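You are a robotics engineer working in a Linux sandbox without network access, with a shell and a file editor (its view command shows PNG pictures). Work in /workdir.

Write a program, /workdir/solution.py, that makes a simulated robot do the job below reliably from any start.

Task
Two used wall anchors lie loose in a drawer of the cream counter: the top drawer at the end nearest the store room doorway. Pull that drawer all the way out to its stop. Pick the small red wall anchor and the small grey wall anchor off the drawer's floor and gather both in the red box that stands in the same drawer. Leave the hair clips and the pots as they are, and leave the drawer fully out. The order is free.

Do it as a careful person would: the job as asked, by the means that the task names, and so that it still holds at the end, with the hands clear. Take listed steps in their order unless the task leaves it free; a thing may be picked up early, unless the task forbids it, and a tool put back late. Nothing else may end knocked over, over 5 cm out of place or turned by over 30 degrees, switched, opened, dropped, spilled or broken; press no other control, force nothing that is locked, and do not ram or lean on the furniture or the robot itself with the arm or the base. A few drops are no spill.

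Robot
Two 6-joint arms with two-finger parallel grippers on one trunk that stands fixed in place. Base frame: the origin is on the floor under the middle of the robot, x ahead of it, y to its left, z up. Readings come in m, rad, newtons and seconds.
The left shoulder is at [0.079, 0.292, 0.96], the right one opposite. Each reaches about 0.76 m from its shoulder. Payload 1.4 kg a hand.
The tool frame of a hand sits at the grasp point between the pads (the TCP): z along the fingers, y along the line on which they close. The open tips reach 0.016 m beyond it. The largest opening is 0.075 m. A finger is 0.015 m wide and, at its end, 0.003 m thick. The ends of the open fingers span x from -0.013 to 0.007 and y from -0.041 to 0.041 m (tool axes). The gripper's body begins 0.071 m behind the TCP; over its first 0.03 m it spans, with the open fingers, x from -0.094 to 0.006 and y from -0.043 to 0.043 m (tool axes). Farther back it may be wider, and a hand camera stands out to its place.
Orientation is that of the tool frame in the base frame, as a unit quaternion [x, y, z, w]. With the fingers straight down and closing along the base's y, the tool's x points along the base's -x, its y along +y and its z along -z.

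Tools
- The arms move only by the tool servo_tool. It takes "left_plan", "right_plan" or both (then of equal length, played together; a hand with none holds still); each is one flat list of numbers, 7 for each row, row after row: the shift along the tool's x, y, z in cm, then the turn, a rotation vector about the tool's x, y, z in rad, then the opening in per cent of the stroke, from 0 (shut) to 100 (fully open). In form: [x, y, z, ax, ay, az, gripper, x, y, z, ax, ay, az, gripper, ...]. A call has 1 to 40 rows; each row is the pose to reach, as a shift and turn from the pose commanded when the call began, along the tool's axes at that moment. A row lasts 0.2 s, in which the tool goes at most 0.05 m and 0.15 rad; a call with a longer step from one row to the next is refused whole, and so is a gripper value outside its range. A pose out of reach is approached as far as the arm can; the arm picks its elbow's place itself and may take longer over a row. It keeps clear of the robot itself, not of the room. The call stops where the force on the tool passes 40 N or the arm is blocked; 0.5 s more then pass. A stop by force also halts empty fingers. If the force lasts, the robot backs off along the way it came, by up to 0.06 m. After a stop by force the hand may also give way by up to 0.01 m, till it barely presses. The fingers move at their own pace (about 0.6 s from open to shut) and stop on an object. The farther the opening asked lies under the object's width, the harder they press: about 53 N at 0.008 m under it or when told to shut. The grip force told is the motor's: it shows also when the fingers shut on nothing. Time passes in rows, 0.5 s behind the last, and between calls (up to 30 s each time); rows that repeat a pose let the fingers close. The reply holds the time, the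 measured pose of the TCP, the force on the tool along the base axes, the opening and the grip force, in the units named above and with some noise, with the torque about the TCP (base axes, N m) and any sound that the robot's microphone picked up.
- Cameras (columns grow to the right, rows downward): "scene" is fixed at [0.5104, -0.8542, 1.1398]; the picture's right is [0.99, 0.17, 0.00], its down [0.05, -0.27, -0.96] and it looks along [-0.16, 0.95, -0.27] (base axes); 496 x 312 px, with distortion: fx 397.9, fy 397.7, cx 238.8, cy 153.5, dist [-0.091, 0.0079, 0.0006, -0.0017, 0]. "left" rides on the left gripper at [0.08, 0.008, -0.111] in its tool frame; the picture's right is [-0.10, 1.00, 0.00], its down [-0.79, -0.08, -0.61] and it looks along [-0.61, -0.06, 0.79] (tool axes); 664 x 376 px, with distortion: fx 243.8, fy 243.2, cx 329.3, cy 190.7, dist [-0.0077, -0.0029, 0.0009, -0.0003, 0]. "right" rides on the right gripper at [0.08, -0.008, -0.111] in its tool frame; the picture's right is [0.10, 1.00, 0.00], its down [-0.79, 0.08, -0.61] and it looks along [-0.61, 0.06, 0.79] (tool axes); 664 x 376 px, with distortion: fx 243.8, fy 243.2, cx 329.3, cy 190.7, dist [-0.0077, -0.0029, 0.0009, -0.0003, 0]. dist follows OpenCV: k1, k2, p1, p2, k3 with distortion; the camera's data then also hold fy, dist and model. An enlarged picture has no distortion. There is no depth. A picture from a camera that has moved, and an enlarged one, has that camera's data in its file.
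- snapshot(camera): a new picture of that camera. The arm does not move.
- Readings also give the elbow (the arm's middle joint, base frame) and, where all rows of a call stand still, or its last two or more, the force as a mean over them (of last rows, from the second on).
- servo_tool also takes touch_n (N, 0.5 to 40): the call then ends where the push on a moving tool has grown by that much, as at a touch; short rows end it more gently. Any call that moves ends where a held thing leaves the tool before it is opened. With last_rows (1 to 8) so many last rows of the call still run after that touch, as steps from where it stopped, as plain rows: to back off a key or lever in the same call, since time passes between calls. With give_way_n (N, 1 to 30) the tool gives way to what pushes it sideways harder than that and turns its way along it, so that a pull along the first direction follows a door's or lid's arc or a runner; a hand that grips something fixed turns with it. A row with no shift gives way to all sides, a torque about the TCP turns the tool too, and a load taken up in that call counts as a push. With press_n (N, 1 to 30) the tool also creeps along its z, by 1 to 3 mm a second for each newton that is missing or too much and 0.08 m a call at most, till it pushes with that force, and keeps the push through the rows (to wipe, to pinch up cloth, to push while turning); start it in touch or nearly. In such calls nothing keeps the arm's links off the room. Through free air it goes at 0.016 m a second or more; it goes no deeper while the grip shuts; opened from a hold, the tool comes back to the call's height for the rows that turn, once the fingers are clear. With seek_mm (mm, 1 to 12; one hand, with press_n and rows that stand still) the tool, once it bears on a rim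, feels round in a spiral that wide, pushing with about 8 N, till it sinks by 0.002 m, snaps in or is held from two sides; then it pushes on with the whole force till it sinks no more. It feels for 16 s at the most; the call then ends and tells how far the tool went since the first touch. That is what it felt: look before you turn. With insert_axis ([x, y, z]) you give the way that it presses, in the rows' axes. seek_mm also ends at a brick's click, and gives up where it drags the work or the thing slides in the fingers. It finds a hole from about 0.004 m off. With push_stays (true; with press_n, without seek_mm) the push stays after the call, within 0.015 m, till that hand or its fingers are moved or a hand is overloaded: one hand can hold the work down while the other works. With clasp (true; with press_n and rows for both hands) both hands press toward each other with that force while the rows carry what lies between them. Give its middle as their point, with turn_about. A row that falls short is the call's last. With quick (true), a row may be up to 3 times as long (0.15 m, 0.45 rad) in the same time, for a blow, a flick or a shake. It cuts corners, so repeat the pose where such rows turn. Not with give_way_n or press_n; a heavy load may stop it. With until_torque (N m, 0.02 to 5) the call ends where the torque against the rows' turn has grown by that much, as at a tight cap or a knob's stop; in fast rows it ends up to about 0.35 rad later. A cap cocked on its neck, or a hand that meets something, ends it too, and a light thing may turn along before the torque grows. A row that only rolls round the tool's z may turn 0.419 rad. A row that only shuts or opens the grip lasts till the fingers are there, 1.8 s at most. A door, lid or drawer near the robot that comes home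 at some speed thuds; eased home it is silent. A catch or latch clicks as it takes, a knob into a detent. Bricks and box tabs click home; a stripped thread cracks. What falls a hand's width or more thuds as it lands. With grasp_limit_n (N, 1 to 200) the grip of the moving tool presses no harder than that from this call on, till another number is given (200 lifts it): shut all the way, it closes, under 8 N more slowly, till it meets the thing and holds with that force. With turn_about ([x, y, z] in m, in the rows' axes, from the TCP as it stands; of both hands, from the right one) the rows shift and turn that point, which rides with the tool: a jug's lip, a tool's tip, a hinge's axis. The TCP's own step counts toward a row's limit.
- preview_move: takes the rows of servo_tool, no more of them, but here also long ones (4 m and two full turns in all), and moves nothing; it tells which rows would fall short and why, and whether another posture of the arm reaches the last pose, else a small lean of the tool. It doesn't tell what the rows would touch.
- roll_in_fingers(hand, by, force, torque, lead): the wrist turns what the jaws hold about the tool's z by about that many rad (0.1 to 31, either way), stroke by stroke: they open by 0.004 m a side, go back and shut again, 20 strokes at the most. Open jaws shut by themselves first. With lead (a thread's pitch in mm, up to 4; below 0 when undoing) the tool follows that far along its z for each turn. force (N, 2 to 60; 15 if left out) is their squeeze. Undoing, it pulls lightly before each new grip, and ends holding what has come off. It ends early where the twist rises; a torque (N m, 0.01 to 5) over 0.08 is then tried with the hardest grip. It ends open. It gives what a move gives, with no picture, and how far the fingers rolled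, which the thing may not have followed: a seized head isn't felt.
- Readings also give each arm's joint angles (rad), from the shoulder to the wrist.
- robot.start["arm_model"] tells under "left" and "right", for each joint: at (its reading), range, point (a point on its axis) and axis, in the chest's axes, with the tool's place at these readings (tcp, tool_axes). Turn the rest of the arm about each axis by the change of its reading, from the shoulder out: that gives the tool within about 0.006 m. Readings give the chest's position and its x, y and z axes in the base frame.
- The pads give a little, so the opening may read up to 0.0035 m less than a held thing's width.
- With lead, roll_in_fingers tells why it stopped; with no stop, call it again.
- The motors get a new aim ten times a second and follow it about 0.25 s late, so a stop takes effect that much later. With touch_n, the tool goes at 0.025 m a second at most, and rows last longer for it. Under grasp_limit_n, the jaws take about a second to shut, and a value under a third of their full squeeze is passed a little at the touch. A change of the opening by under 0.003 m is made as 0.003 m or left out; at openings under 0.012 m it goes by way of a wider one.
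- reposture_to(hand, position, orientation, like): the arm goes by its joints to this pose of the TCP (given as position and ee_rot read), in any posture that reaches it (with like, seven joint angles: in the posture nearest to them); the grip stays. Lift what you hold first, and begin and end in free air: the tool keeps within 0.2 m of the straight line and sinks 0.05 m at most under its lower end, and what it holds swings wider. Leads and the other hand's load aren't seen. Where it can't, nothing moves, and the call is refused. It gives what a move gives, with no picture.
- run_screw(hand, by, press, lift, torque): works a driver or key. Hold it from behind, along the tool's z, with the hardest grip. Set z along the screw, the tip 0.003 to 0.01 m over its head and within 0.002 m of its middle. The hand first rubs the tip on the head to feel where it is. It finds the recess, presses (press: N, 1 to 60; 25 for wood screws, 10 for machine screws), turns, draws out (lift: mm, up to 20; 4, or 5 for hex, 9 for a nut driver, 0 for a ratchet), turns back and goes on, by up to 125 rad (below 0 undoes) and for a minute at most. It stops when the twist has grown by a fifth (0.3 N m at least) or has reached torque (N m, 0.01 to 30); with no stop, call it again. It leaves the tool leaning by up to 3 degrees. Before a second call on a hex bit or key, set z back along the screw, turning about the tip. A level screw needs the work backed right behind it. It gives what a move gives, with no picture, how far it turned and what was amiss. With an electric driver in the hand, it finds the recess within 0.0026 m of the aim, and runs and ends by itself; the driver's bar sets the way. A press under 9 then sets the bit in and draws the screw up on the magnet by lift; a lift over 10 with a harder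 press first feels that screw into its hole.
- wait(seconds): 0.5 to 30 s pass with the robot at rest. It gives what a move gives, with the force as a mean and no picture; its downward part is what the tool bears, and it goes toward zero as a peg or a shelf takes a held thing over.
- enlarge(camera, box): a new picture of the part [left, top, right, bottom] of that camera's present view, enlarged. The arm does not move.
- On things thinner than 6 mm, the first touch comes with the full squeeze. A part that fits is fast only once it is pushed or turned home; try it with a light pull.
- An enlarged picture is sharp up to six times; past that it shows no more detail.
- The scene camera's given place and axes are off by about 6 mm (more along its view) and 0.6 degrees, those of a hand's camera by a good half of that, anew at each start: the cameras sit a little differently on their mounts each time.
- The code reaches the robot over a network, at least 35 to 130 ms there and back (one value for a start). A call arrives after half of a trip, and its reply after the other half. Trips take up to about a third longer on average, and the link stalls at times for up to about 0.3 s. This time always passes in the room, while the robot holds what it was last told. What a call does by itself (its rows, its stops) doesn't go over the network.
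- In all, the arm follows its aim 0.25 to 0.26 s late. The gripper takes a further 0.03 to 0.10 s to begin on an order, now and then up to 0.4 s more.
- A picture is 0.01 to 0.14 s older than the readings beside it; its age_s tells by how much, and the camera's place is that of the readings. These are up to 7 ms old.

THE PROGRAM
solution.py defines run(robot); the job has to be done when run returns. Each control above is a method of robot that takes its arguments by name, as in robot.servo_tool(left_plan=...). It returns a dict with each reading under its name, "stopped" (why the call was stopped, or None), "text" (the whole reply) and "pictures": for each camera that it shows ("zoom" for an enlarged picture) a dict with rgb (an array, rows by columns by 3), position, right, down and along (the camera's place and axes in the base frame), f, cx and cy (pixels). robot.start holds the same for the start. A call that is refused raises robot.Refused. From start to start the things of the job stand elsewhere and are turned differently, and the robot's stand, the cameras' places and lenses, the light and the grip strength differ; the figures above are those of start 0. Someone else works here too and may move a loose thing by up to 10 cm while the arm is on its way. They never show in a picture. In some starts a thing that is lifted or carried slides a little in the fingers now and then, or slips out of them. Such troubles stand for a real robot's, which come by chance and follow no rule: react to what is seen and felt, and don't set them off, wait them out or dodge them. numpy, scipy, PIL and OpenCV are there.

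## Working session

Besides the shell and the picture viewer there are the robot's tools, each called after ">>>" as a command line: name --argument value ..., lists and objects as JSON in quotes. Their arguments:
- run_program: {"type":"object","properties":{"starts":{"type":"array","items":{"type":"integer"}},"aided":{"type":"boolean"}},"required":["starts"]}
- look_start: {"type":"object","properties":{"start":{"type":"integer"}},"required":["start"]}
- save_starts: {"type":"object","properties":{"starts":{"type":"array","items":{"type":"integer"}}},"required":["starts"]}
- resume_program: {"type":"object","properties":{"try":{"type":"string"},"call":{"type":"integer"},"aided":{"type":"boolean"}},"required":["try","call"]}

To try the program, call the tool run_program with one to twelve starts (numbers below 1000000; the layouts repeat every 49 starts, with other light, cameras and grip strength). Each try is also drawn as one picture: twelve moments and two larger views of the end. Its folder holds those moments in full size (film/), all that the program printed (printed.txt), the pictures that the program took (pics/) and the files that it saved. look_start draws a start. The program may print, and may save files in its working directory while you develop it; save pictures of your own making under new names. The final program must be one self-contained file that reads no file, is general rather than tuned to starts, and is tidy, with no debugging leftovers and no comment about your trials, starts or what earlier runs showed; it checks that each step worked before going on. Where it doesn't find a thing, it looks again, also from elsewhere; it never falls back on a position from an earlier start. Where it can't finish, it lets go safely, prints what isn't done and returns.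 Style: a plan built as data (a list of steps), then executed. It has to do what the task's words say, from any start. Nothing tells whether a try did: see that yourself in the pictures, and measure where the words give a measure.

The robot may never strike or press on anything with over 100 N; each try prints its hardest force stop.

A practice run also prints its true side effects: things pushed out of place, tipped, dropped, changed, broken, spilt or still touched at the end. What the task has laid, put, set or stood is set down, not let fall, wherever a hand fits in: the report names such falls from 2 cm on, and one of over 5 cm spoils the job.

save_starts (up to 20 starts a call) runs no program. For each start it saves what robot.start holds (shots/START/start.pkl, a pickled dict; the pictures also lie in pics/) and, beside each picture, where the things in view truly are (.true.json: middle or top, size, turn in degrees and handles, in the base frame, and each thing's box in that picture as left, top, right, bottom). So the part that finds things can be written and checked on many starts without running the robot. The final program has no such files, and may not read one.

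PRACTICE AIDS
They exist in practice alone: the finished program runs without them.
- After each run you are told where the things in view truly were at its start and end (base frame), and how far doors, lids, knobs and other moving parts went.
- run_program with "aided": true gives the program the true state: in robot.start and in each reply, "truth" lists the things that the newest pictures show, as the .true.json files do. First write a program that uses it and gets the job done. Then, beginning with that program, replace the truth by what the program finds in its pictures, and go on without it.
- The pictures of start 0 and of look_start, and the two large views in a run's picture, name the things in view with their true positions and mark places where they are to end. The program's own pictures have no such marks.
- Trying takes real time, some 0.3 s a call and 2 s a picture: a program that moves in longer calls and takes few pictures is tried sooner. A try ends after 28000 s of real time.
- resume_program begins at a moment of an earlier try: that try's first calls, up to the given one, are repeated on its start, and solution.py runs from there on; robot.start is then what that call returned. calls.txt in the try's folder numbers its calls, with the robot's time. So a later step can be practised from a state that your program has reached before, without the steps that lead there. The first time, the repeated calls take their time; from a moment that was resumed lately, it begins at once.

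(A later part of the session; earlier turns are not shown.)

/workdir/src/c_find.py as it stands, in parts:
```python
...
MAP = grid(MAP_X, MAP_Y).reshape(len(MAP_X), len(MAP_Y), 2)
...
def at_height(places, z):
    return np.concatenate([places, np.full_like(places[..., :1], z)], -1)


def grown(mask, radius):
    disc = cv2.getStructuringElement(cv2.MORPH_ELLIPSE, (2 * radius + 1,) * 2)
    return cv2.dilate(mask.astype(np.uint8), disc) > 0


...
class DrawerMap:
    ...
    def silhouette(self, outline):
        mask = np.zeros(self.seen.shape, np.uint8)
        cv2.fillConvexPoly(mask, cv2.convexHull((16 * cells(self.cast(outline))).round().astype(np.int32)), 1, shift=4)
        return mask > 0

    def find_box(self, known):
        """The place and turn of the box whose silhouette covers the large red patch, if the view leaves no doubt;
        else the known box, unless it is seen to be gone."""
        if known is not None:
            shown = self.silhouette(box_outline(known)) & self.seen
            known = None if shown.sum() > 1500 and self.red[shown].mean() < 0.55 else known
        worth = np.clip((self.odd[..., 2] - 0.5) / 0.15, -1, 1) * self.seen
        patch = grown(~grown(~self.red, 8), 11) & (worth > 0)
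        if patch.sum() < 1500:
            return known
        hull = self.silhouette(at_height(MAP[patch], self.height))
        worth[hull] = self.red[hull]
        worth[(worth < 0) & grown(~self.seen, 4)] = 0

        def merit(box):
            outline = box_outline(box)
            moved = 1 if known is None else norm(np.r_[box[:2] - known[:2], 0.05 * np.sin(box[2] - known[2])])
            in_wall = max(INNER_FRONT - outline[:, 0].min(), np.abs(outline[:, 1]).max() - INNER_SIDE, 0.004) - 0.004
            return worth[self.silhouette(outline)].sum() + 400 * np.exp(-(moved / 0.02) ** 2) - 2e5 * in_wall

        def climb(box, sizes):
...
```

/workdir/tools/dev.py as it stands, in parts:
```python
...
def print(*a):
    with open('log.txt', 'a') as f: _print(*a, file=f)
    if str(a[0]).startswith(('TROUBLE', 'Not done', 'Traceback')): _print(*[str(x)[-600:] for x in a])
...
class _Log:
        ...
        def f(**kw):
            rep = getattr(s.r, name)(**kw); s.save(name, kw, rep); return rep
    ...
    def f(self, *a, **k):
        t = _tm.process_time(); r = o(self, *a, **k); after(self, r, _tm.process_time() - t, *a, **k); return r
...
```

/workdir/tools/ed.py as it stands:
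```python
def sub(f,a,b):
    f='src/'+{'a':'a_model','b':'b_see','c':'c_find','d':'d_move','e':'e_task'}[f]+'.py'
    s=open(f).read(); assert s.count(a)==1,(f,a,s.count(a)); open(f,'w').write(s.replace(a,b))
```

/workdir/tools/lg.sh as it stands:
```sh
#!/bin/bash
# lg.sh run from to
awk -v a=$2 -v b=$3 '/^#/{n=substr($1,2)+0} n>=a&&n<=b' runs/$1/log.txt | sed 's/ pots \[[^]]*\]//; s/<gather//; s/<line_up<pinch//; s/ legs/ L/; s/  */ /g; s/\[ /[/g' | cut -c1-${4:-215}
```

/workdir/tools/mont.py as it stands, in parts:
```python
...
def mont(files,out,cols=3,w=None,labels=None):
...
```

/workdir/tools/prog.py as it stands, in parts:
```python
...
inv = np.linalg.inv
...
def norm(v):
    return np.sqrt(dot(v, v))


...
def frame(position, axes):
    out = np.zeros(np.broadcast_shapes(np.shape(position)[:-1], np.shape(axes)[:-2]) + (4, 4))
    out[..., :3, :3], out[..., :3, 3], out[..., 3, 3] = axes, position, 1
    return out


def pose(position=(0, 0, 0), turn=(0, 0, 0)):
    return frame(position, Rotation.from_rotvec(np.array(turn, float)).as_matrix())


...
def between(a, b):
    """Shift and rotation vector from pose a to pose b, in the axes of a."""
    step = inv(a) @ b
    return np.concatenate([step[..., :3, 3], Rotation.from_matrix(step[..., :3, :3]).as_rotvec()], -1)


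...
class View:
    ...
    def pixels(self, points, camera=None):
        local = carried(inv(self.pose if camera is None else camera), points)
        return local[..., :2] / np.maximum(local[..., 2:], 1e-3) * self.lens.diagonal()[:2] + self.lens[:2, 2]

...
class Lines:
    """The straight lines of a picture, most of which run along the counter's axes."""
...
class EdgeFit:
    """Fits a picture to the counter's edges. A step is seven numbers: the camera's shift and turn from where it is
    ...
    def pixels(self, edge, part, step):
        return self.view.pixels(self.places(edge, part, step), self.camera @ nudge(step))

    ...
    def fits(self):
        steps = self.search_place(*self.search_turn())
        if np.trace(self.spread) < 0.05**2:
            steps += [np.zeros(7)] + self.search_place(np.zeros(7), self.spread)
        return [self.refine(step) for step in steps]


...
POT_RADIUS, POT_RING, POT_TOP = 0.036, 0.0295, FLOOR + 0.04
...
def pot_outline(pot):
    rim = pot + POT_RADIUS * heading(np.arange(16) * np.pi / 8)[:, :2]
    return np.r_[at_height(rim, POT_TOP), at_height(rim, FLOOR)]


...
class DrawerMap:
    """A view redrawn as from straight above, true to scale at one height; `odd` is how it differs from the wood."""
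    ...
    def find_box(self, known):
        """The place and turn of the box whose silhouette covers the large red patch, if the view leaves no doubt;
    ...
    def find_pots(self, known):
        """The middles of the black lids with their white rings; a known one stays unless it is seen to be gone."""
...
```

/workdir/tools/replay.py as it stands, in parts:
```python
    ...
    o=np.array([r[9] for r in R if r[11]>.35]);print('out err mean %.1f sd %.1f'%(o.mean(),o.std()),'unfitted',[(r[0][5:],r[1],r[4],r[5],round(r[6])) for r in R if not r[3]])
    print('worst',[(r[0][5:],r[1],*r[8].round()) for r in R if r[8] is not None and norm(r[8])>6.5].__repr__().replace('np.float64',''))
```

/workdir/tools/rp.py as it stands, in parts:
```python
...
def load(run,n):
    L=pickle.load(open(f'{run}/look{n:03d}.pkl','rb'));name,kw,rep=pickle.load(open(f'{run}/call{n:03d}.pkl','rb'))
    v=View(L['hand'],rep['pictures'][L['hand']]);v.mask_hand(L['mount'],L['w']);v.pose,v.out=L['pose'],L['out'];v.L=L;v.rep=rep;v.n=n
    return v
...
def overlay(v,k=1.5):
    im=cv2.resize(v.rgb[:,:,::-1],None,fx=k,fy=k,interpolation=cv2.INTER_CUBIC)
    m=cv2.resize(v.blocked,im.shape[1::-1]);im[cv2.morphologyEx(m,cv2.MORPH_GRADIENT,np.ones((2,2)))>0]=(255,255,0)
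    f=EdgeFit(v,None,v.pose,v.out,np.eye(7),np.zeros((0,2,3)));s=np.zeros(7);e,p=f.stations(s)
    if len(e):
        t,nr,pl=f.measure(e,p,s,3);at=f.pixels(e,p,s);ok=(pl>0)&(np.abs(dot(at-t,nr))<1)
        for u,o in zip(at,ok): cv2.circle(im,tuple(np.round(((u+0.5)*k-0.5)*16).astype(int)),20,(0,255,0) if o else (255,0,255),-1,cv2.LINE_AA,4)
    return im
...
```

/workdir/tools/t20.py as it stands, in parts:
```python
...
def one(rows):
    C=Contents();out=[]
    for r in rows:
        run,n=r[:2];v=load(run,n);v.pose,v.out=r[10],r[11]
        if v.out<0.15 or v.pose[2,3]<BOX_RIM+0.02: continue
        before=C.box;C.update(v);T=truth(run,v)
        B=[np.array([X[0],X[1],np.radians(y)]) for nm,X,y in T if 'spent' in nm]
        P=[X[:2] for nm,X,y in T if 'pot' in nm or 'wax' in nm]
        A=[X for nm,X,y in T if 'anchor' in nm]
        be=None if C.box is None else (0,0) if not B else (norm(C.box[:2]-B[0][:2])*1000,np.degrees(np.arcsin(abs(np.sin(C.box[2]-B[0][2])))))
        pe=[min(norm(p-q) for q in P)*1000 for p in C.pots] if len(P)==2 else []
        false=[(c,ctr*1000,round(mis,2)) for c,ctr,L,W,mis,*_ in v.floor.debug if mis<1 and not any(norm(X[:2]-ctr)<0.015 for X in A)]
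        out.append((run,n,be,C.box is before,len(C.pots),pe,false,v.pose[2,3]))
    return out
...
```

View /workdir/view/a.png

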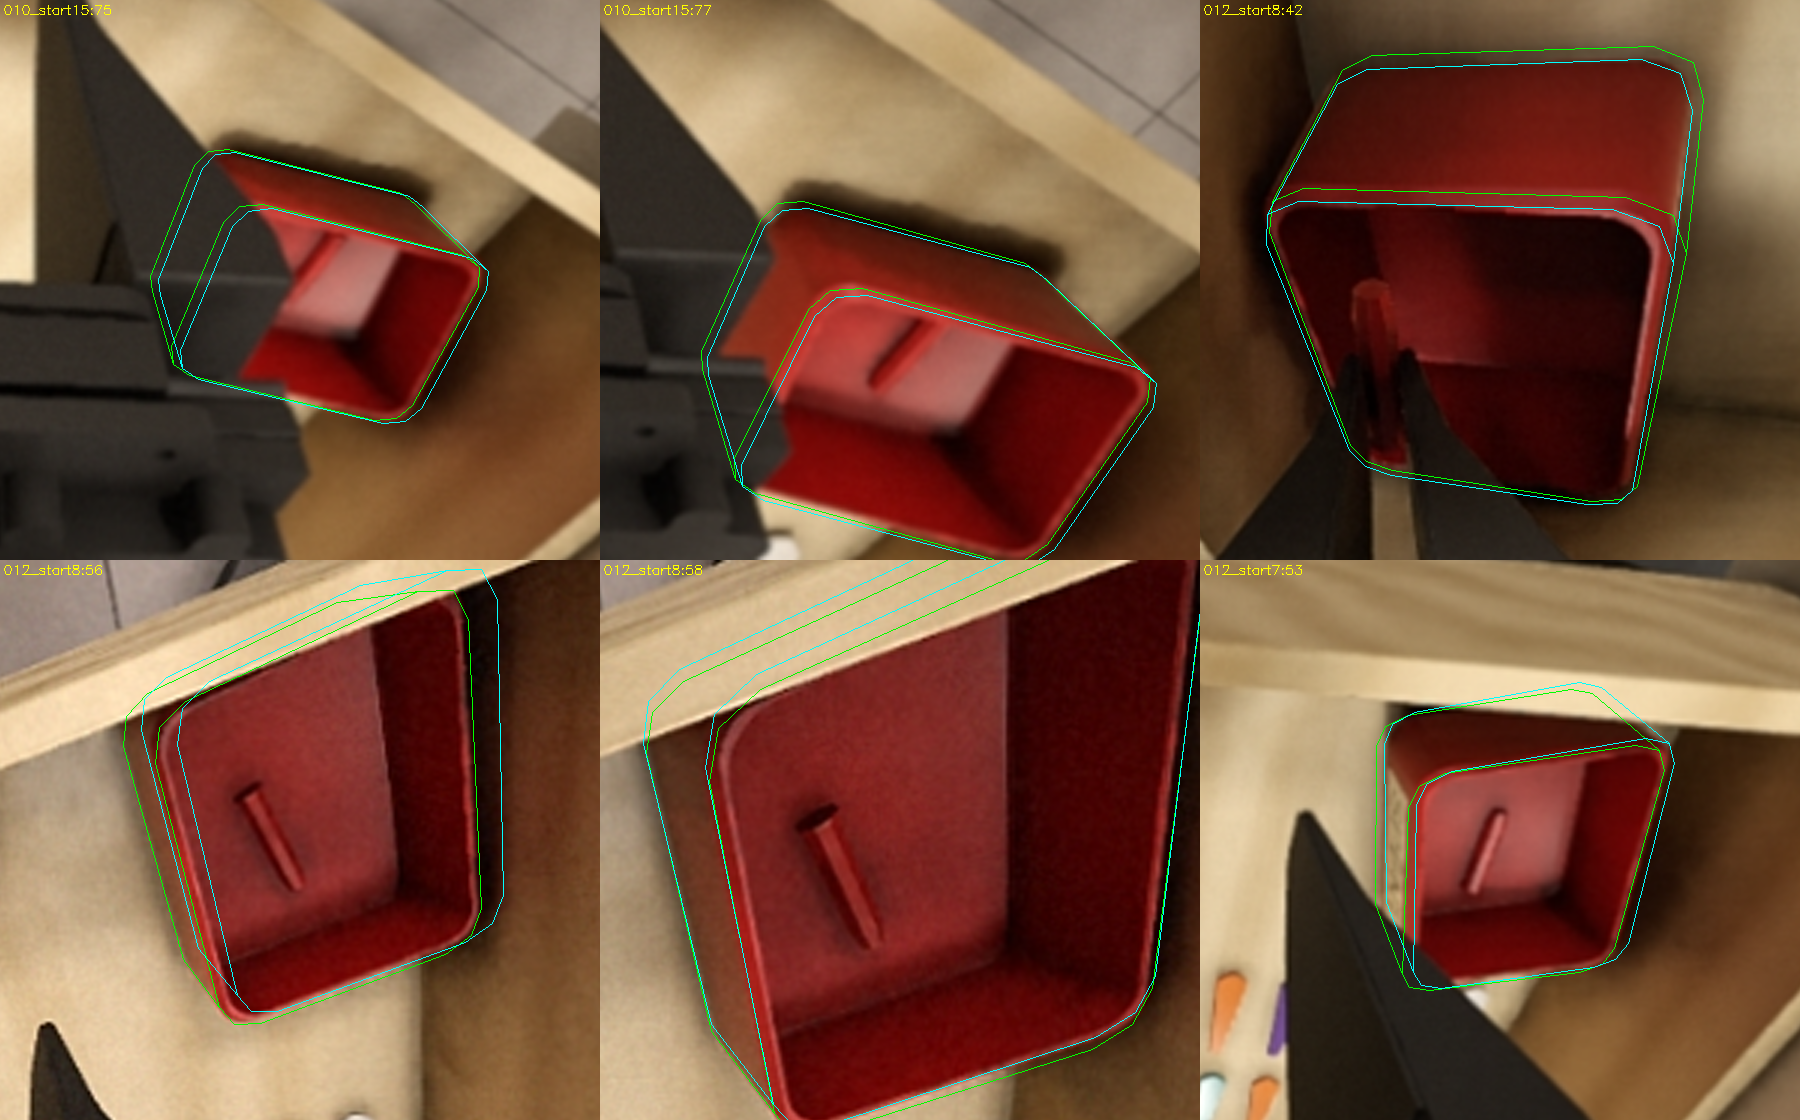

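```bash
cd /workdir && python3 - <<'E'
import sys;sys.path.insert(0,'tools')
from ed import sub
s=open('src/c_find.py').read()
a=s.index('        worth = np.clip((self.odd[..., 2] - 0.5)'); b=s.index('        def merit(box):')
s=s[:a]+'''        patch = grown(~grown(~self.red, 8), 11) & self.red & (self.odd[..., 2] > 0.5)
        if patch.sum() < 1500:
            return known
        hull, border = self.silhouette(at_height(MAP[patch], self.height)), grown(~self.seen, 4)
        side, top = (np.where(hull | border, self.red, np.clip(self.odd[..., 2] / least * 3 - 3, -1, 1))
                     for least in (0.2, 0.5))

'''+s[b:]
open('src/c_find.py','w').write(s)
sub('c','''            return worth[self.silhouette(outline)].sum() + 400 * np.exp(-(moved / 0.02) ** 2) - 2e5 * in_wall
''','''            whole, mouth = self.silhouette(outline), self.silhouette(outline[:12])
            return top[mouth].sum() + side[whole & ~mouth].sum() + 400 * np.exp(-(moved / 0.02) ** 2) - 2e5 * in_wall
''')
E
sed -i 's/        if v.out<0.15 or v.pose\[2,3\]<BOX_RIM+0.02: continue/        if v.out<0.15 or v.pose[2,3]<BOX_RIM+0.02 or not r[3]: continue/' tools/t20.py
tools/build.sh; export OMP_NUM_THREADS=1; time python3 tools/t20.py z | sed 's/np.float64//g; s/array//g' | cut -c1-1500
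```

```text
box new 163 [[ 2.9  5.3 21.3]
 [ 0.8  2.4  4.4]] kept 40
none [('010_start15', 16), ('010_start15', 66), ('010_start2', 15), ('010_start3', 16), ('010_start5', 16), ('010_start6', 17), ('010_start7', 16), ('012_start10', 15), ('012_start11', 16), ('012_start12', 16), ('012_start7', 17), ('012_start8', 18), ('012_start9', 16)]
bad [('010_start15', 32, ([5.2, 1.3]), (0.88)), ('010_start15', 60, ([21.3,  3.5]), (0.97)), ('010_start2', 39, ([5.2, 2.4]), (0.81)), ('010_start2', 77, ([5., 2.]), (0.95)), ('010_start5', 58, ([1.4, 4.4]), (0.84)), ('010_start7', 32, ([6. , 0.8]), (0.86)), ('010_start7', 36, ([6. , 1.2]), (0.81)), ('010_start7', 69, ([5. , 0.5]), (0.84)), ('012_start10', 62, ([7.4, 1.5]), (0.85)), ('012_start10', 68, ([6. , 1.8]), (0.85)), ('012_start11', 33, ([5.1, 1. ]), (0.86)), ('012_start9', 43, ([5.4, 2.8]), (0.86)), ('012_start9', 50, ([5.3, 1.7]), (0.86)), ('012_start9', 56, ([6.4, 1.5]), (0.88)), ('012_start9', 60, ([7.7, 0.1]), (0.83))]
pots [ 34  18 155   8   1] [  2.8  12.5 360.4] [('010_start15', 16, 0), ('010_start15', 18, 0), ('010_start15', 27, 1), ('010_start15', 60, 4), ('010_start15', 66, 0), ('010_start2', 15, 0), ('010_start2', 17, 0), ('010_start2', 25, 1), ('010_start2', 27, 1), ('010_start2', 29, 1), ('010_start2', 35, 1), ('010_start2', 39, 1), ('010_start2', 52, 1), ('010_start3', 16, 0), ('010_start3', 18, 0), ('010_start3', 27, 0), ('010_start5', 16, 0), ('010_start5', 18, 0), ('010_start5', 27, 0), ('010_start5', 30, 1), ('010_start5', 32, 1), ('010_start5', 37, 1), ('010_start6', 17, 0), ('010_start6', 19, 0), ('010_start6', 28, 0), ('010_start7', 16, 0), ('010_start7', 18, 0), ('010_start7', 26, 0), ('010_start7', 28, 1), ('010_start7', 86, 3), ('010_start7', 93, 3), ('010_start7', 96, 3), ('010_start7', 98, 3), ('010_start7',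 100, 3), ('010_start7', 102, 3), ('012_start10', 15, 0), ('012_start10', 17, 0), ('012_start10', 26, 0), ('012_start10', 28, 1), ('012_start10', 30, 1), ('012_start10', 34, 1), ('012_start10', 39, 1), ('012_start10', 46, 1), ('012_start11', 16, 0), ('012_start11', 18, 0), ('012_start11', 27, 0), ('012_start12', 16, 0), ('012_start12', 18, 0), ('012_start12', 27, 0), ('012_start7', 17, 0), ('012_start7', 19, 0), ('012_start7', 28, 0), ('012_start8', 18, 0), ('012_start8', 20, 0), ('012_start8', 29, 1), ('012_start8', 74, 3), ('012_start8', 76, 3), ('012_start9', 16, 0), ('012_start9', 18, 0), ('012_start9', 26, 0), ('012_start9', 28, 1)]
false [('010_start15', 66, [('grey', ([ 377.9, -162. ]), (0.43))]), ('010_start15', 77, [('grey', ([510.3, 223.5]), (0.96))]), ('010_start5', 18, [('grey', ([383.7, 209.2]), (0.83))]), ('010_start6', 28, [('grey', ([507.4, 206.3]), (0.85))]), ('012_start7', 53, [('grey', ([268.1,  66.7]), (0.97))]), ('012_start8', 20, [('grey', ([ 434.9, -156.1]), (0.75))])]
real	4m56.114s
user	8m40.779s
sys	0m17.849s
```

```bash
cd /workdir && cat > tools/t22.py <<'E'
from t11 import *
ims=[]
for a in sys.argv[1:]:
    run,n=a.split(':');run='runs/'+run;n=int(n);v=load(run,n)
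    rr=[r for r in pickle.load(open('/tmp/rep_z.pkl','rb')) if r[0]==run and r[1]==n]
    if rr: print(a,rr[0][2:7],between(v.pose,rr[0][10])*1000);v.pose,v.out=rr[0][10:12]
    t=time.time();f=DrawerMap(v,POT_TOP);f.debug2=[];t1=time.time();b=f.find_box(None);t2=time.time();P=f.find_pots([]);t3=time.time()
    print('%.2f %.2f %.2f'%(t1-t,t2-t1,t3-t2),np.array(P)*1000,np.array(f.debug2)*100)
    im=overlay(v,1.3)
    for p in P: cv2.polylines(im,[(v.pixels(pot_outline(p)[:16]-[v.out,0,0])*1.3).astype(np.int32)],True,(0,255,255))
    ims.append(im)
mont(ims,'view/a.png',2,labels=sys.argv[1:])
E
python3 tools/t22.py 010_start15:55 010_start15:60 010_start15:66 010_start7:86 012_start8:74 012_start7:53
```

```text
010_start15:55 ('right', False, np.int64(99), 217, np.float64(17.657214141477084)) [ 2.3  1.4  3.7  1.4 -1.   0.3]
0.37 1.11 0.94 [] []
010_start15:60 ('right', True, np.int64(106), 206, np.float64(11.759637760763678)) [  1.2   5.4  -5.5   6.2 -25.3   3.1]
0.30 0.88 0.92 [[457. -68.]
 [460.  55.]] [[ 61.   33.3  27.7 100. ]
 [ 44.   36.2  23.2  74.2]]
010_start15:66 ('right', True, np.int64(96), 156, np.float64(11.209996188660332)) [ -1.6   2.4  -9.9  13.5 -29.8  -8.1]
0.33 1.35 0.89 [] []
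010_start7:86 ('right', True, np.int64(94), 105, np.float64(1.223030783008667)) [-3.8  0.2  1.3 -2.3  0.3 -0.4]
0.27 2.04 0.91 [[ 403. -110.]
 [  45. -122.]] [[112.1 119.5  57.9  63.2]
 [ 50.7  27.   34.6  82.3]]
012_start8:74 ('right', True, np.int64(129), 160, np.float64(6.85298704065381)) [ 0.4  0.7  1.6  4.9 -7.7 -1.3]
0.28 1.14 1.05 [[  39. -156.]] [[32.4 30.8 25.  58.1]]
012_start7:53 ('right', True, np.int64(198), 220, np.float64(5.570084073245959)) [-1.7  0.2  1.6 -0.5  2.   0.6]
0.31 1.04 1.01 [[ 405. -109.]] [[160.8 110.   50.7 100. ]]
```

View /workdir/view/a.png

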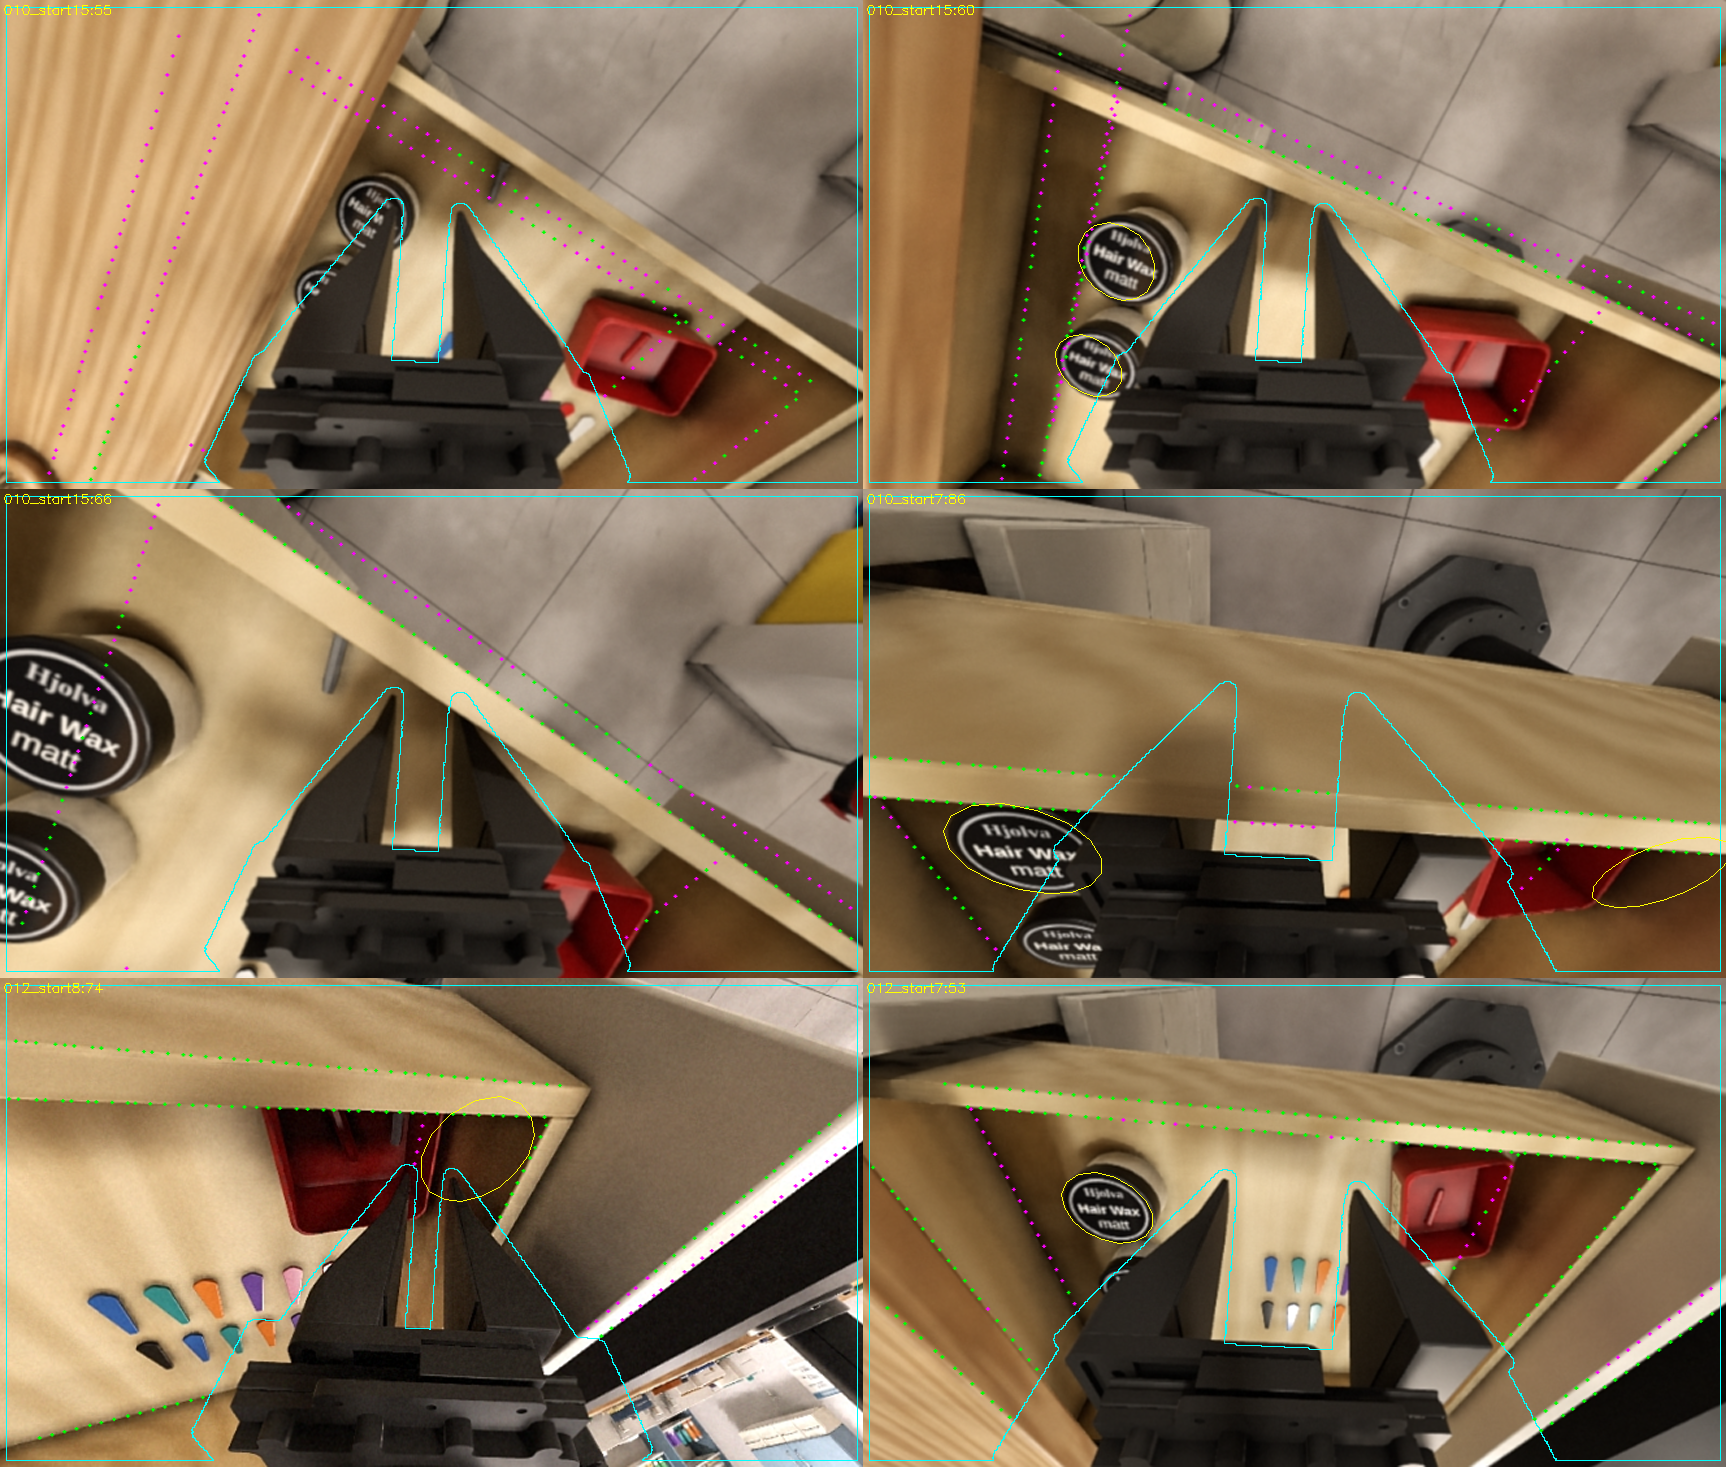

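```bash
cd /workdir && tools/lg.sh 010_start15 0 80 200 | grep -v "settle<" | cut -c1-200 | grep "LOOK r\|TROUB\| r " | head -40; python3 - <<'E'
import pickle,numpy as np
for r in pickle.load(open('/tmp/rep_z.pkl','rb')):
    if r[0].endswith('010_start15'): print(r[1:7],round(r[7],3),r[8])
R=pickle.load(open('/tmp/rep_z.pkl','rb'))
print(sorted((round(r[4]/r[5],2),r[0][5:],r[1],r[5]) for r in R if r[3])[:30])
E
```

```text
#3 LOOK r True 147/159 chi2 step [8.2 -22.4 -10.2] [-4.2 -2.2 3.7] out 0.0 TRUE out 0.0 1.3s
#4 t12 r travel<park<pull_handle L1 at [-461.8 -416.9 1029.5] lag [1.4 -2.3 -0.5] 0.8d F [0.9 -1.3 0.5] w 75.0 
#29 t73 r travel<close_in L1 at [279.6 -131. 851.2] lag [1.9 0. 8.7] 0.8d F [0.1 0.6 3.6] w 28.1 
#30 LOOK r True 148/241 chi12 step [11.2 -1. 5.7] [0.4 -0.1 0.1] out 389.7 box(133 -129 y18) red(274 -129 y112 n3) grey(330 -196 y105 n2) TRUE out 390.0 w(277 -128 700 y112) s(136 -126 719 y20) w(327 
#31 t78 r travel<close_in L1 at [276.9 -131. 777.5] lag [2.4 -0.6 7. ] 0.8d F [-2.1 -0.7 1.8] w 28.1 
#32 LOOK r True 111/159 chi3 step [1.8 -1.1 1.2] [-0.3 0.2 0.3] out 389.6 box(131 -129 y19) red(274 -130 y111 n4) grey(330 -196 y105 n2) TRUE out 390.0 w(277 -128 700 y112) s(136 -126 719 y20) w(327 -
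#36 LOOK r True 97/108 chi5 step [0.6 -2. 1.1] [-0.4 -0. -0. ] out 389.7 box(133 -131 y19) red(274 -132 y112 n5) grey(330 -196 y105 n2) TRUE out 390.0 w(277 -128 700 y112) s(136 -126 719 y20) w(327 -1
#37 t89 r touch_down<pinch L1 at [272.8 -133.3 709.7] lag [2.5 1.2 10.9] 0.6d F [0.8 0.9 3.6] w 28.2 
#38 t90 r pinch L1 at [271.4 -134.4 709.4] lag [1. 0.1 10.6] 0.2d F [-2.8 -0.4 2.8] w 7.4 
#41 t103 r travel<carry_to_box L1 at [113.4 -142.3 773.4] lag [-10.7 -5.2 -8.8] 2.3d F [-3.8 -0.5 -2.5] w 7.4 
#42 t104 r travel<carry_to_box L1 at [131.2 -133.8 786.1] lag [7.1 3.3 3.9] 1.1d F [-1.3 0.3 -2.5] w 7.4 
#43 LOOK r True 155/209 chi13 step [-1.1 3.4 -5.1] [0.9 -0. -0.6] out 389.7 box(131 -128 y19) grey(330 -196 y105 n2) TRUE out 389.6 w(131 -131 776 y96) s(131 -127 719 y18) w(327 -190 700 y105) 2.5s
#50 t116 r touch_down<lay L1 at [123.6 -134.2 719.9] lag [16.5 7.3 14.2] 2.8d F [1.1 1.3 2.5] w 7.4 
#51 t117 r grip<lay L1 at [123.4 -134.2 719.7] lag [16.3 7.3 14. ] 2.8d F [-0.2 -0.2 1.7] w 18.4 
#52 t119 r back_off<lay L1 at [130.9 -130.2 795.4] lag [7.5 3.9 3.7] 1.3d F [4. 0.6 -2.2] w 18.4 
#53 LOOK r True 149/202 chi2 step [0.3 -0.2 -1.4] [0.1 -0. 0.2] out 389.7 box(131 -129 y17) grey(330 -196 y105 n2) TRUE out 389.6 w(120 -130 703 y95) s(131 -127 719 y18) w(327 -190 700 y105) 2.7s
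#54 t127 r travel<close_in L1 at [326.5 -185.4 835.5] lag [0.5 1.9 6.4] 1.1d F [-1.8 -0.3 0.5] w 28.4 
#55 LOOK r False 70/188 chi3 step [-2.2 1.7 -0.5] [-0.1 -1. -0.3] out 389.7 box(131 -129 y17) grey(330 -196 y105 n2) TRUE out 389.6 w(120 -130 703 y95) s(131 -127 719 y18) w(327 -190 700 y105) 1.6s
#56 t136 r travel<survey<close_in L1 at [246.4 -175.9 925. ] lag [6.4 4.1 5. ] 1.5d F [5. 2.2 -0.1] w 0.0 
#57 LOOK r True 141/162 chi8 step [2.1 -1.8 -5.2] [0.7 0.6 -0. ] out 389.5 box(131 -129 y17) grey(325 -193 y105 n3) TRUE out 389.6 w(120 -130 703 y95) s(131 -127 719 y18) w(327 -190 700 y105) 2.8s
#58 t147 r travel<close_in L1 at [330.6 -187.8 851.2] lag [8.6 1. 21.1] 3.0d F [2.4 1. 1.5] w 28.0 
#59 t149 r travel<close_in L1 at [324.7 -186.7 831.4] lag [2.7 2.2 1.3] 1.1d F [-11.5 -5.2 0.1] w 28.0 
#60 LOOK r False 92/213 chi6 step [1. 1.6 -3.2] [-0.4 -1. 0.5] out 389.5 box(131 -129 y17) grey(325 -193 y105 n3) TRUE out 389.6 w(120 -130 703 y95) s(131 -127 719 y18) w(327 -190 700 y105) 1.6s
#61 t156 r travel<survey<close_in L1 at [239.1 -177.8 908.9] lag [-0.9 2.2 -11.1] 1.8d F [5.8 1.7 0.9] w 0.0 
#62 LOOK r True 126/157 chi2 step [0.1 -0.5 2.4] [0.1 -0.5 0.1] out 389.5 box(131 -129 y17) grey(329 -192 y105 n4) TRUE out 389.6 w(120 -130 703 y95) s(131 -127 719 y18) w(327 -190 700 y105) 2.4s
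#63 t165 r travel<close_in L1 at [324. -188.3 823. ] lag [-1.9 0.4 -6.1] 1.1d F [5.4 2.7 0.8] w 28.0 
#64 LOOK r True 141/189 chi7 step [-1. 2.2 -3.3] [-0.1 -1.6 -0.4] out 389.5 box(123 -131 y16) grey(317 -191 y106 n5) TRUE out 389.6 w(120 -130 703 y95) s(131 -127 719 y18) w(327 -190 700 y105) 2.2s
#65 t171 r travel<close_in L2 at [311. -178.4 771.8] lag [-3. 8.7 0.4] 1.0d F [-11. -5.2 2.1] w 28.0 
#66 LOOK r True 106/156 chi7 step [1.8 -3. 3.7] [-0.2 0.8 0. ] out 389.5 grey(368 -166 y104 n1) TRUE out 389.0 w(120 -130 703 y95) s(131 -127 719 y18) w(327 -190 700 y105) 2.2s
#67 t183 r travel<park<survey<search L2 at [-74.9 -428.5 1029.3] lag [5.7 -2.2 -0.7] 1.2d F [1.6 -0.9 2.2] w 28.0 
#73 t208 r travel<close_in L2 at [317.2 -182.9 827.1] lag [-7. 2.3 -16.3] 2.3d F [12.1 5.9 -1.3] w 28.0 
#74 t209 r travel<close_in L1 at [327.6 -185. 846.8] lag [3.4 0.2 3.3] 0.9d F [3.7 1.2 0.4] w 28.0 
#75 LOOK r True 154/185 chi9 step [2.6 0.8 2.1] [-0.2 1. 0.2] out 389.5 box(131 -127 y20) grey(325 -190 y106 n3) TRUE out 389.0 w(120 -130 703 y95) s(131 -127 719 y18) w(327 -190 700 y105) 2.3s
#76 t214 r travel<close_in L2 at [327.4 -179.1 785.1] lag [6.8 2.2 13.6] 1.8d F [-11.9 -4.1 2.1] w 28.0 
#77 LOOK r True 211/224 chi4 step [-1.7 1.8 -2.5] [0.3 -0.3 -0.2] out 389.4 box(129 -130 y18) grey(326 -192 y105 n4) TRUE out 389.0 w(120 -130 703 y95) s(131 -127 719 y18) w(327 -190 700 y105) 2.6s
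(2, 'left', True, np.int64(136), 136, np.float64(0.6764528506077144)) 1.087 None
(3, 'right', True, np.int64(151), 161, np.float64(2.3808642045889408)) 1.07 None
(6, 'left', True, np.int64(162), 193, np.float64(3.096526598083629)) 0.901 None
(16, 'left', True, np.int64(110), 154, np.float64(7.685463349836569)) 0.9 None
(18, 'left', True, np.int64(308), 338, np.float64(2.496950315159335)) 1.009 [-0.64031602 -1.67102321]
(27, 'left', True, np.int64(311), 329, np.float64(2.261285981430241)) 0.99 [-0.05247878 -1.90555381]
(30, 'right', True, np.int64(180), 234, np.float64(16.52093394819218)) 0.95 [-3.72735023 -1.11439119]
(32, 'right', True, np.int64(98), 149, np.float64(4.066111890067156)) 0.882 [-4.86789653 -1.34098227]
(36, 'right', True, np.int64(91), 93, np.float64(2.946681913830316)) 0.833 [-5.23325504 -4.13251293]
(43, 'right', True, np.int64(175), 207, np.float64(7.401299625893323)) 0.864 [-2.20240034 -1.14623343]
(53, 'right', True, np.int64(163), 197, np.float64(1.4779455015407423)) 0.868 [-1.47168002 -1.15270705]
(55, 'right', False, np.int64(99), 217, np.float64(17.657214141477084)) 0.965 None
(57, 'right', True, np.int64(169), 190, np.float64(6.259665420256628)) 0.99 [ 1.03584232 -2.24630849]
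(60, 'right', True, np.int64(106), 206, np.float64(11.759637760763678)) 0.973 None
(62, 'right', True, np.int64(145), 195, np.float64(10.597269248980139)) 0.979 [-1.85005671 -1.66684849]
(64, 'right', True, np.int64(161), 184, np.float64(23.54297444761808)) 0.974 [-2.08982017  2.18076779]
(66, 'right', True, np.int64(96), 156, np.float64(11.209996188660332)) 0.911 None
(69, 'left', True, np.int64(221), 232, np.float64(1.4909664252084494)) 1.03 [ 0.91089278 -2.02187473]
(71, 'left', True, np.int64(245), 278, np.float64(3.6003582567954906)) 0.984 [ 0.31975001 -2.4413104 ]
(75, 'right', True, np.int64(161), 183, np.float64(37.14093061805976)) 0.981 [-2.30262822  1.54730171]
(77, 'right', True, np.int64(215), 227, np.float64(1.9360336711756858)) 0.924 [-2.74091155  0.02486067]
(84, 'right', True, np.int64(132), 144, np.float64(0.7296302522622532)) 0.862 None
(90, 'right', True, np.int64(129), 172, np.float64(9.132953887503486)) 0.904 None
(99, 'right', True, np.int64(141), 171, np.float64(1.4787049903477019)) 0.909 None
(101, 'right', True, np.int64(259), 297, np.float64(25.243174502408337)) 1.014 None
[(np.float64(0.51), '010_start15', 60, 206), (np.float64(0.62), '010_start15', 66, 156), (np.float64(0.62), '010_start7', 16, 150), (np.float64(0.65), '012_start7', 17, 152), (np.float64(0.66), '010_start15', 32, 149), (np.float64(0.67), '012_start12', 33, 147), (np.float64(0.7), '010_start2', 15, 169), (np.float64(0.71), '010_start15', 16, 154), (np.float64(0.71), '010_start2', 35, 132), (np.float64(0.71), '012_start10', 53, 178), (np.float64(0.71), '012_start10', 57, 85), (np.float64(0.72), '010_start5', 16, 159), (np.float64(0.73), '010_start3', 16, 147), (np.float64(0.73), '010_start6', 71, 164), (np.float64(0.74), '010_start15', 62, 195), (np.float64(0.74), '012_start8',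 37, 76), (np.float64(0.75), '010_start15', 90, 172), (np.float64(0.75), '010_start6', 42, 159), (np.float64(0.75), '012_start12', 16, 149), (np.float64(0.75), '012_start9', 43, 154), (np.float64(0.76), '010_start2', 77, 159), (np.float64(0.76), '010_start3', 33, 166), (np.float64(0.76), '012_start9', 50, 152), (np.float64(0.77), '010_start15', 30, 234), (np.float64(0.77), '012_start12', 6, 177), (np.float64(0.78), '010_start3', 6, 178), (np.float64(0.78), '012_start11', 43, 153), (np.float64(0.78), '012_start11', 74, 182), (np.float64(0.78), '012_start12', 42, 155), (np.float64(0.78), '012_start8', 18, 142)]
```

```bash
cd /workdir && cat > tools/t23.py <<'E'
from t11 import *
for run in sys.argv[1:]:
    told={};row=[]
    for n in range(len(glob.glob(run+'/call*.pkl'))):
        name,kw,rep=pickle.load(open(f'{run}/call{n:03d}.pkl','rb'))
        if name!='snapshot': last=rep;continue
        h=kw['camera'];P=rep['pictures'][h];T=frame(P['position'],Rotation.from_matrix(np.transpose([P['right'],P['down'],P['along']])).as_matrix())
        Rd=frame(last[h+'_position'],Rotation.from_quat(last[h+'_ee_rot']).as_matrix())
        told.setdefault(h,inv(Rd)@T);d=between(Rd@told[h],T)
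        if norm(d[:3])>0.001: row.append('#%d:%.1fmm/%.1fd'%(n,norm(d[:3])*1000,np.degrees(norm(d[3:]))))
    print(run,*row)
print(list(rep.keys()),list(P.keys()))
E
python3 tools/t23.py runs/010_* runs/011_* runs/012_*
```

```text
runs/010_start15 #6:1.9mm/0.1d #16:1.8mm/0.0d #30:2.4mm/0.3d #55:1.9mm/0.1d #64:1.2mm/0.4d #66:2.1mm/0.3d
runs/010_start2 #6:1.2mm/0.1d #15:1.6mm/0.1d #27:1.8mm/0.1d #29:1.7mm/0.1d #35:1.7mm/0.2d #39:1.9mm/0.1d #77:1.5mm/0.2d #88:1.1mm/0.1d #96:1.2mm/0.1d
runs/010_start3 #6:1.9mm/0.1d #16:1.5mm/0.1d #29:1.5mm/0.1d #31:1.3mm/0.0d #33:1.5mm/0.2d #38:1.3mm/0.1d #46:1.8mm/0.1d #48:1.4mm/0.1d #55:1.6mm/0.1d #58:1.1mm/0.2d
runs/010_start5 #30:1.7mm/0.1d #32:1.7mm/0.1d #37:1.5mm/0.2d #49:1.3mm/0.2d #52:1.0mm/0.2d #54:1.0mm/0.2d
runs/010_start6 #6:1.8mm/0.1d #17:1.5mm/0.2d #30:1.3mm/0.1d #32:1.6mm/0.2d #37:1.1mm/0.2d #42:1.8mm/0.2d #49:1.0mm/0.2d
runs/010_start7 #6:1.6mm/0.1d #16:1.3mm/0.2d #41:1.5mm/0.1d #48:1.3mm/0.1d #58:1.1mm/0.1d #86:1.2mm/0.1d #98:1.2mm/0.1d #100:1.2mm/0.1d #102:1.0mm/0.1d #106:1.1mm/0.1d #143:1.3mm/0.1d #146:1.1mm/0.1d #148:1.1mm/0.1d #152:1.5mm/0.1d #156:1.1mm/0.1d #158:1.2mm/0.2d #164:1.1mm/0.1d #175:1.2mm/0.1d
runs/011_start2
runs/012_start10 #6:1.5mm/0.1d #15:1.3mm/0.2d #39:1.5mm/0.1d #46:1.1mm/0.2d
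runs/012_start11 #6:1.4mm/0.1d #16:1.4mm/0.1d #38:1.1mm/0.1d #43:1.1mm/0.1d #50:1.2mm/0.2d
runs/012_start12 #6:1.3mm/0.3d #16:1.4mm/0.2d #42:1.3mm/0.2d #50:1.8mm/0.2d
runs/012_start7 #6:1.7mm/0.2d #17:1.7mm/0.1d #43:1.5mm/0.1d #50:1.3mm/0.1d #154:1.5mm/0.1d #171:1.0mm/0.2d
runs/012_start8 #6:1.9mm/0.2d #18:1.8mm/0.2d #33:1.2mm/0.2d #42:2.2mm/0.1d #44:1.8mm/0.2d #46:1.6mm/0.1d #53:1.8mm/0.2d
runs/012_start9 #6:1.8mm/0.1d #16:1.4mm/0.2d #32:1.1mm/0.1d #43:1.9mm/0.2d #50:2.1mm/0.2d #73:1.3mm/0.2d
['stopped', 'text', 'clock', 'left_position', 'left_ee_rot', 'left_ft_force', 'left_wrist_torque', 'left_grip_width', 'left_grasp_force', 'left_joint angles', 'left_elbow', 'right_position', 'right_ee_rot', 'right_ft_force', 'right_wrist_torque', 'right_grip_width', 'right_grasp_force', 'right_joint angles', 'right_elbow', "right joints allow a turn about the tool's z of", 'chest position', 'chest axes', 'truth', 'pictures'] ['position', 'right', 'down', 'along', 'f', 'cx', 'cy', 'fy', 'dist', 'model', 'age_s', 'rgb']
```

```bash
cd /workdir && cat > tools/t24.py <<'E'
from t11 import *
run='runs/010_start15'
for n in 30,32,55,57,60,62,64,66,75,77:
    v=load(run,n);P=v.rep['pictures'][v.hand]
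    name,kw,rep=pickle.load(open(f'{run}/call{n-1:03d}.pkl','rb'))
    S=np.diag([.03]*3+[.08]*3+[.001])**2
    F=EdgeFit(v,Lines(v),v.pose,v.out,S,np.zeros((0,2,3))).fits();f=max(F,key=lambda f:2*f.support-.5*f.expected)
    print(n,'age',P['age_s'],'dt %.2f'%(v.rep['clock']-rep['clock']),f.found,f.expected,(v.pose[:3,:3]@f.step[:3])*1000,np.degrees(v.pose[:3,:3]@f.step[3:6]),np.array(rep['right_joint angles'])*100,np.array(v.rep['right_joint angles'])*100,rep['right_ft_force'],v.rep['right_ft_force'])
E
python3 tools/t24.py
```

```text
Traceback (most recent call last):
  File "/workdir/tools/t24.py", line 8, in <module>
    print(n,'age',P['age_s'],'dt %.2f'%(v.rep['clock']-rep['clock']),f.found,f.expected,(v.pose[:3,:3]@f.step[:3])*1000,np.degrees(v.pose[:3,:3]@f.step[3:6]),np.array(rep['right_joint angles'])*100,np.array(v.rep['right_joint angles'])*100,rep['right_ft_force'],v.rep['right_ft_force'])
                                        ~~~~~^^^^^^^^^
KeyError: 'clock'
```

```bash
cd /workdir && cat > tools/t24.py <<'E'
from t11 import *
run='runs/010_start15'
for n in 30,32,55,57,60,62,64,66,75,77:
    v=load(run,n);P=v.rep['pictures'][v.hand]
    name,kw,rep=pickle.load(open(f'{run}/call{n-1:03d}.pkl','rb'))
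    S=np.diag([.03]*3+[.08]*3+[.001])**2
    F=EdgeFit(v,Lines(v),v.pose,v.out,S,np.zeros((0,2,3))).fits();f=max(F,key=lambda f:2*f.support-.5*f.expected)
    print(n,'age',P['age_s'],f.found,f.expected,(v.pose[:3,:3]@f.step[:3])*1000,np.degrees(v.pose[:3,:3]@f.step[3:6]),np.array(rep['right_joint angles'])*100,rep['right_ft_force'],rep['right_wrist_torque'])
print(v.rep['text'][:600])
E
python3 tools/t24.py; sed -n 52,68p runs/010_start15/calls.txt | cut -c1-150
```

```text
30 age 0.024 185 241 [-4.6  0.9  0.7] [ 0.  -0.8 -0.1] [  40.   114.7    0.    59.   146.6  148.7 -162.3] [0.1, 0.6, 3.6] [-0.06, 0.04, -0.02]
32 age 0.045 125 158 [-9.7  0.5 -4.3] [ 0.4 -0.   0.1] [  40.   123.     0.    69.1  128.5  148.7 -162.1] [-2.1, -0.7, 1.8] [-0.03, 0.03, -0.04]
55 age 0.051 191 217 [30.3 13.1 14.5] [ 3.  -2.4  0. ] [  39.4  136.8    0.    30.2  145.4  188.7 -168.4] [-1.8, -0.3, 0.5] [0.01, 0.1, -0.07]
57 age 0.052 158 191 [ 1.8  3.  -0.9] [-0.4  0.2 -0. ] [ 32.8  74.4   0.  103.3 124.4 195.  112.1] [5.0, 2.2, -0.1] [0.0, -0.01, 0.03]
60 age 0.028 173 196 [-17.4  -7.5 -17.3] [-1.3  2.5 -0.6] [  39.3  127.8    0.    50.8  130.7  192.9 -152.7] [-11.5, -5.2, 0.1] [0.0, -0.04, -0.06]
62 age 0.05 165 195 [9.  2.6 5.8] [-0.1  1.7 -0.2] [ 28.4  60.    0.  134.9  87.1 168.8  20.9] [5.8, 1.7, 0.9] [-0.07, 0.02, 0.02]
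64 age 0.031 167 190 [ 1.2 -0.5 11.2] [ 0.4 -1.7 -0.1] [  38.7  131.4    0.    45.   137.4  190.6 -168.8] [5.4, 2.7, 0.8] [0.04, 0.09, -0.07]
66 age 0.046 166 170 [-49.7   4.6 -22. ] [-8.9  4.6 -0.2] [  41.4  119.4    0.    91.3  102.5  190.9 -170.9] [-11.0, -5.2, 2.1] [0.0, -0.11, -0.01]
75 age 0.047 162 187 [0.1 1.3 0.5] [-0.1 -0.2 -0. ] [  39.3  123.9    0.    51.1  135.8  191.6 -171. ] [3.7, 1.2, 0.4] [0.03, -0.01, -0.03]
77 age 0.024 222 235 [-1.2  0.6  1. ] [ 0.3  0.1 -0. ] [  40.5  125.5    0.    72.1  110.1  192.  -169.8] [-11.9, -4.1, 2.1] [0.02, -0.03, -0.07]
taken
52 119.1 s servo_tool
53 119.2 s snapshot
54 127.1 s servo_tool
55 127.1 s snapshot
56 135.8 s servo_tool
57 135.8 s snapshot
58 147.2 s servo_tool
59 148.7 s servo_tool
60 148.7 s snapshot
61 155.6 s servo_tool
62 155.7 s snapshot
63 165.3 s servo_tool
64 165.3 s snapshot
65 171.2 s servo_tool
66 171.2 s snapshot
67 183.3 s servo_tool
68 186.9 s servo_tool
```

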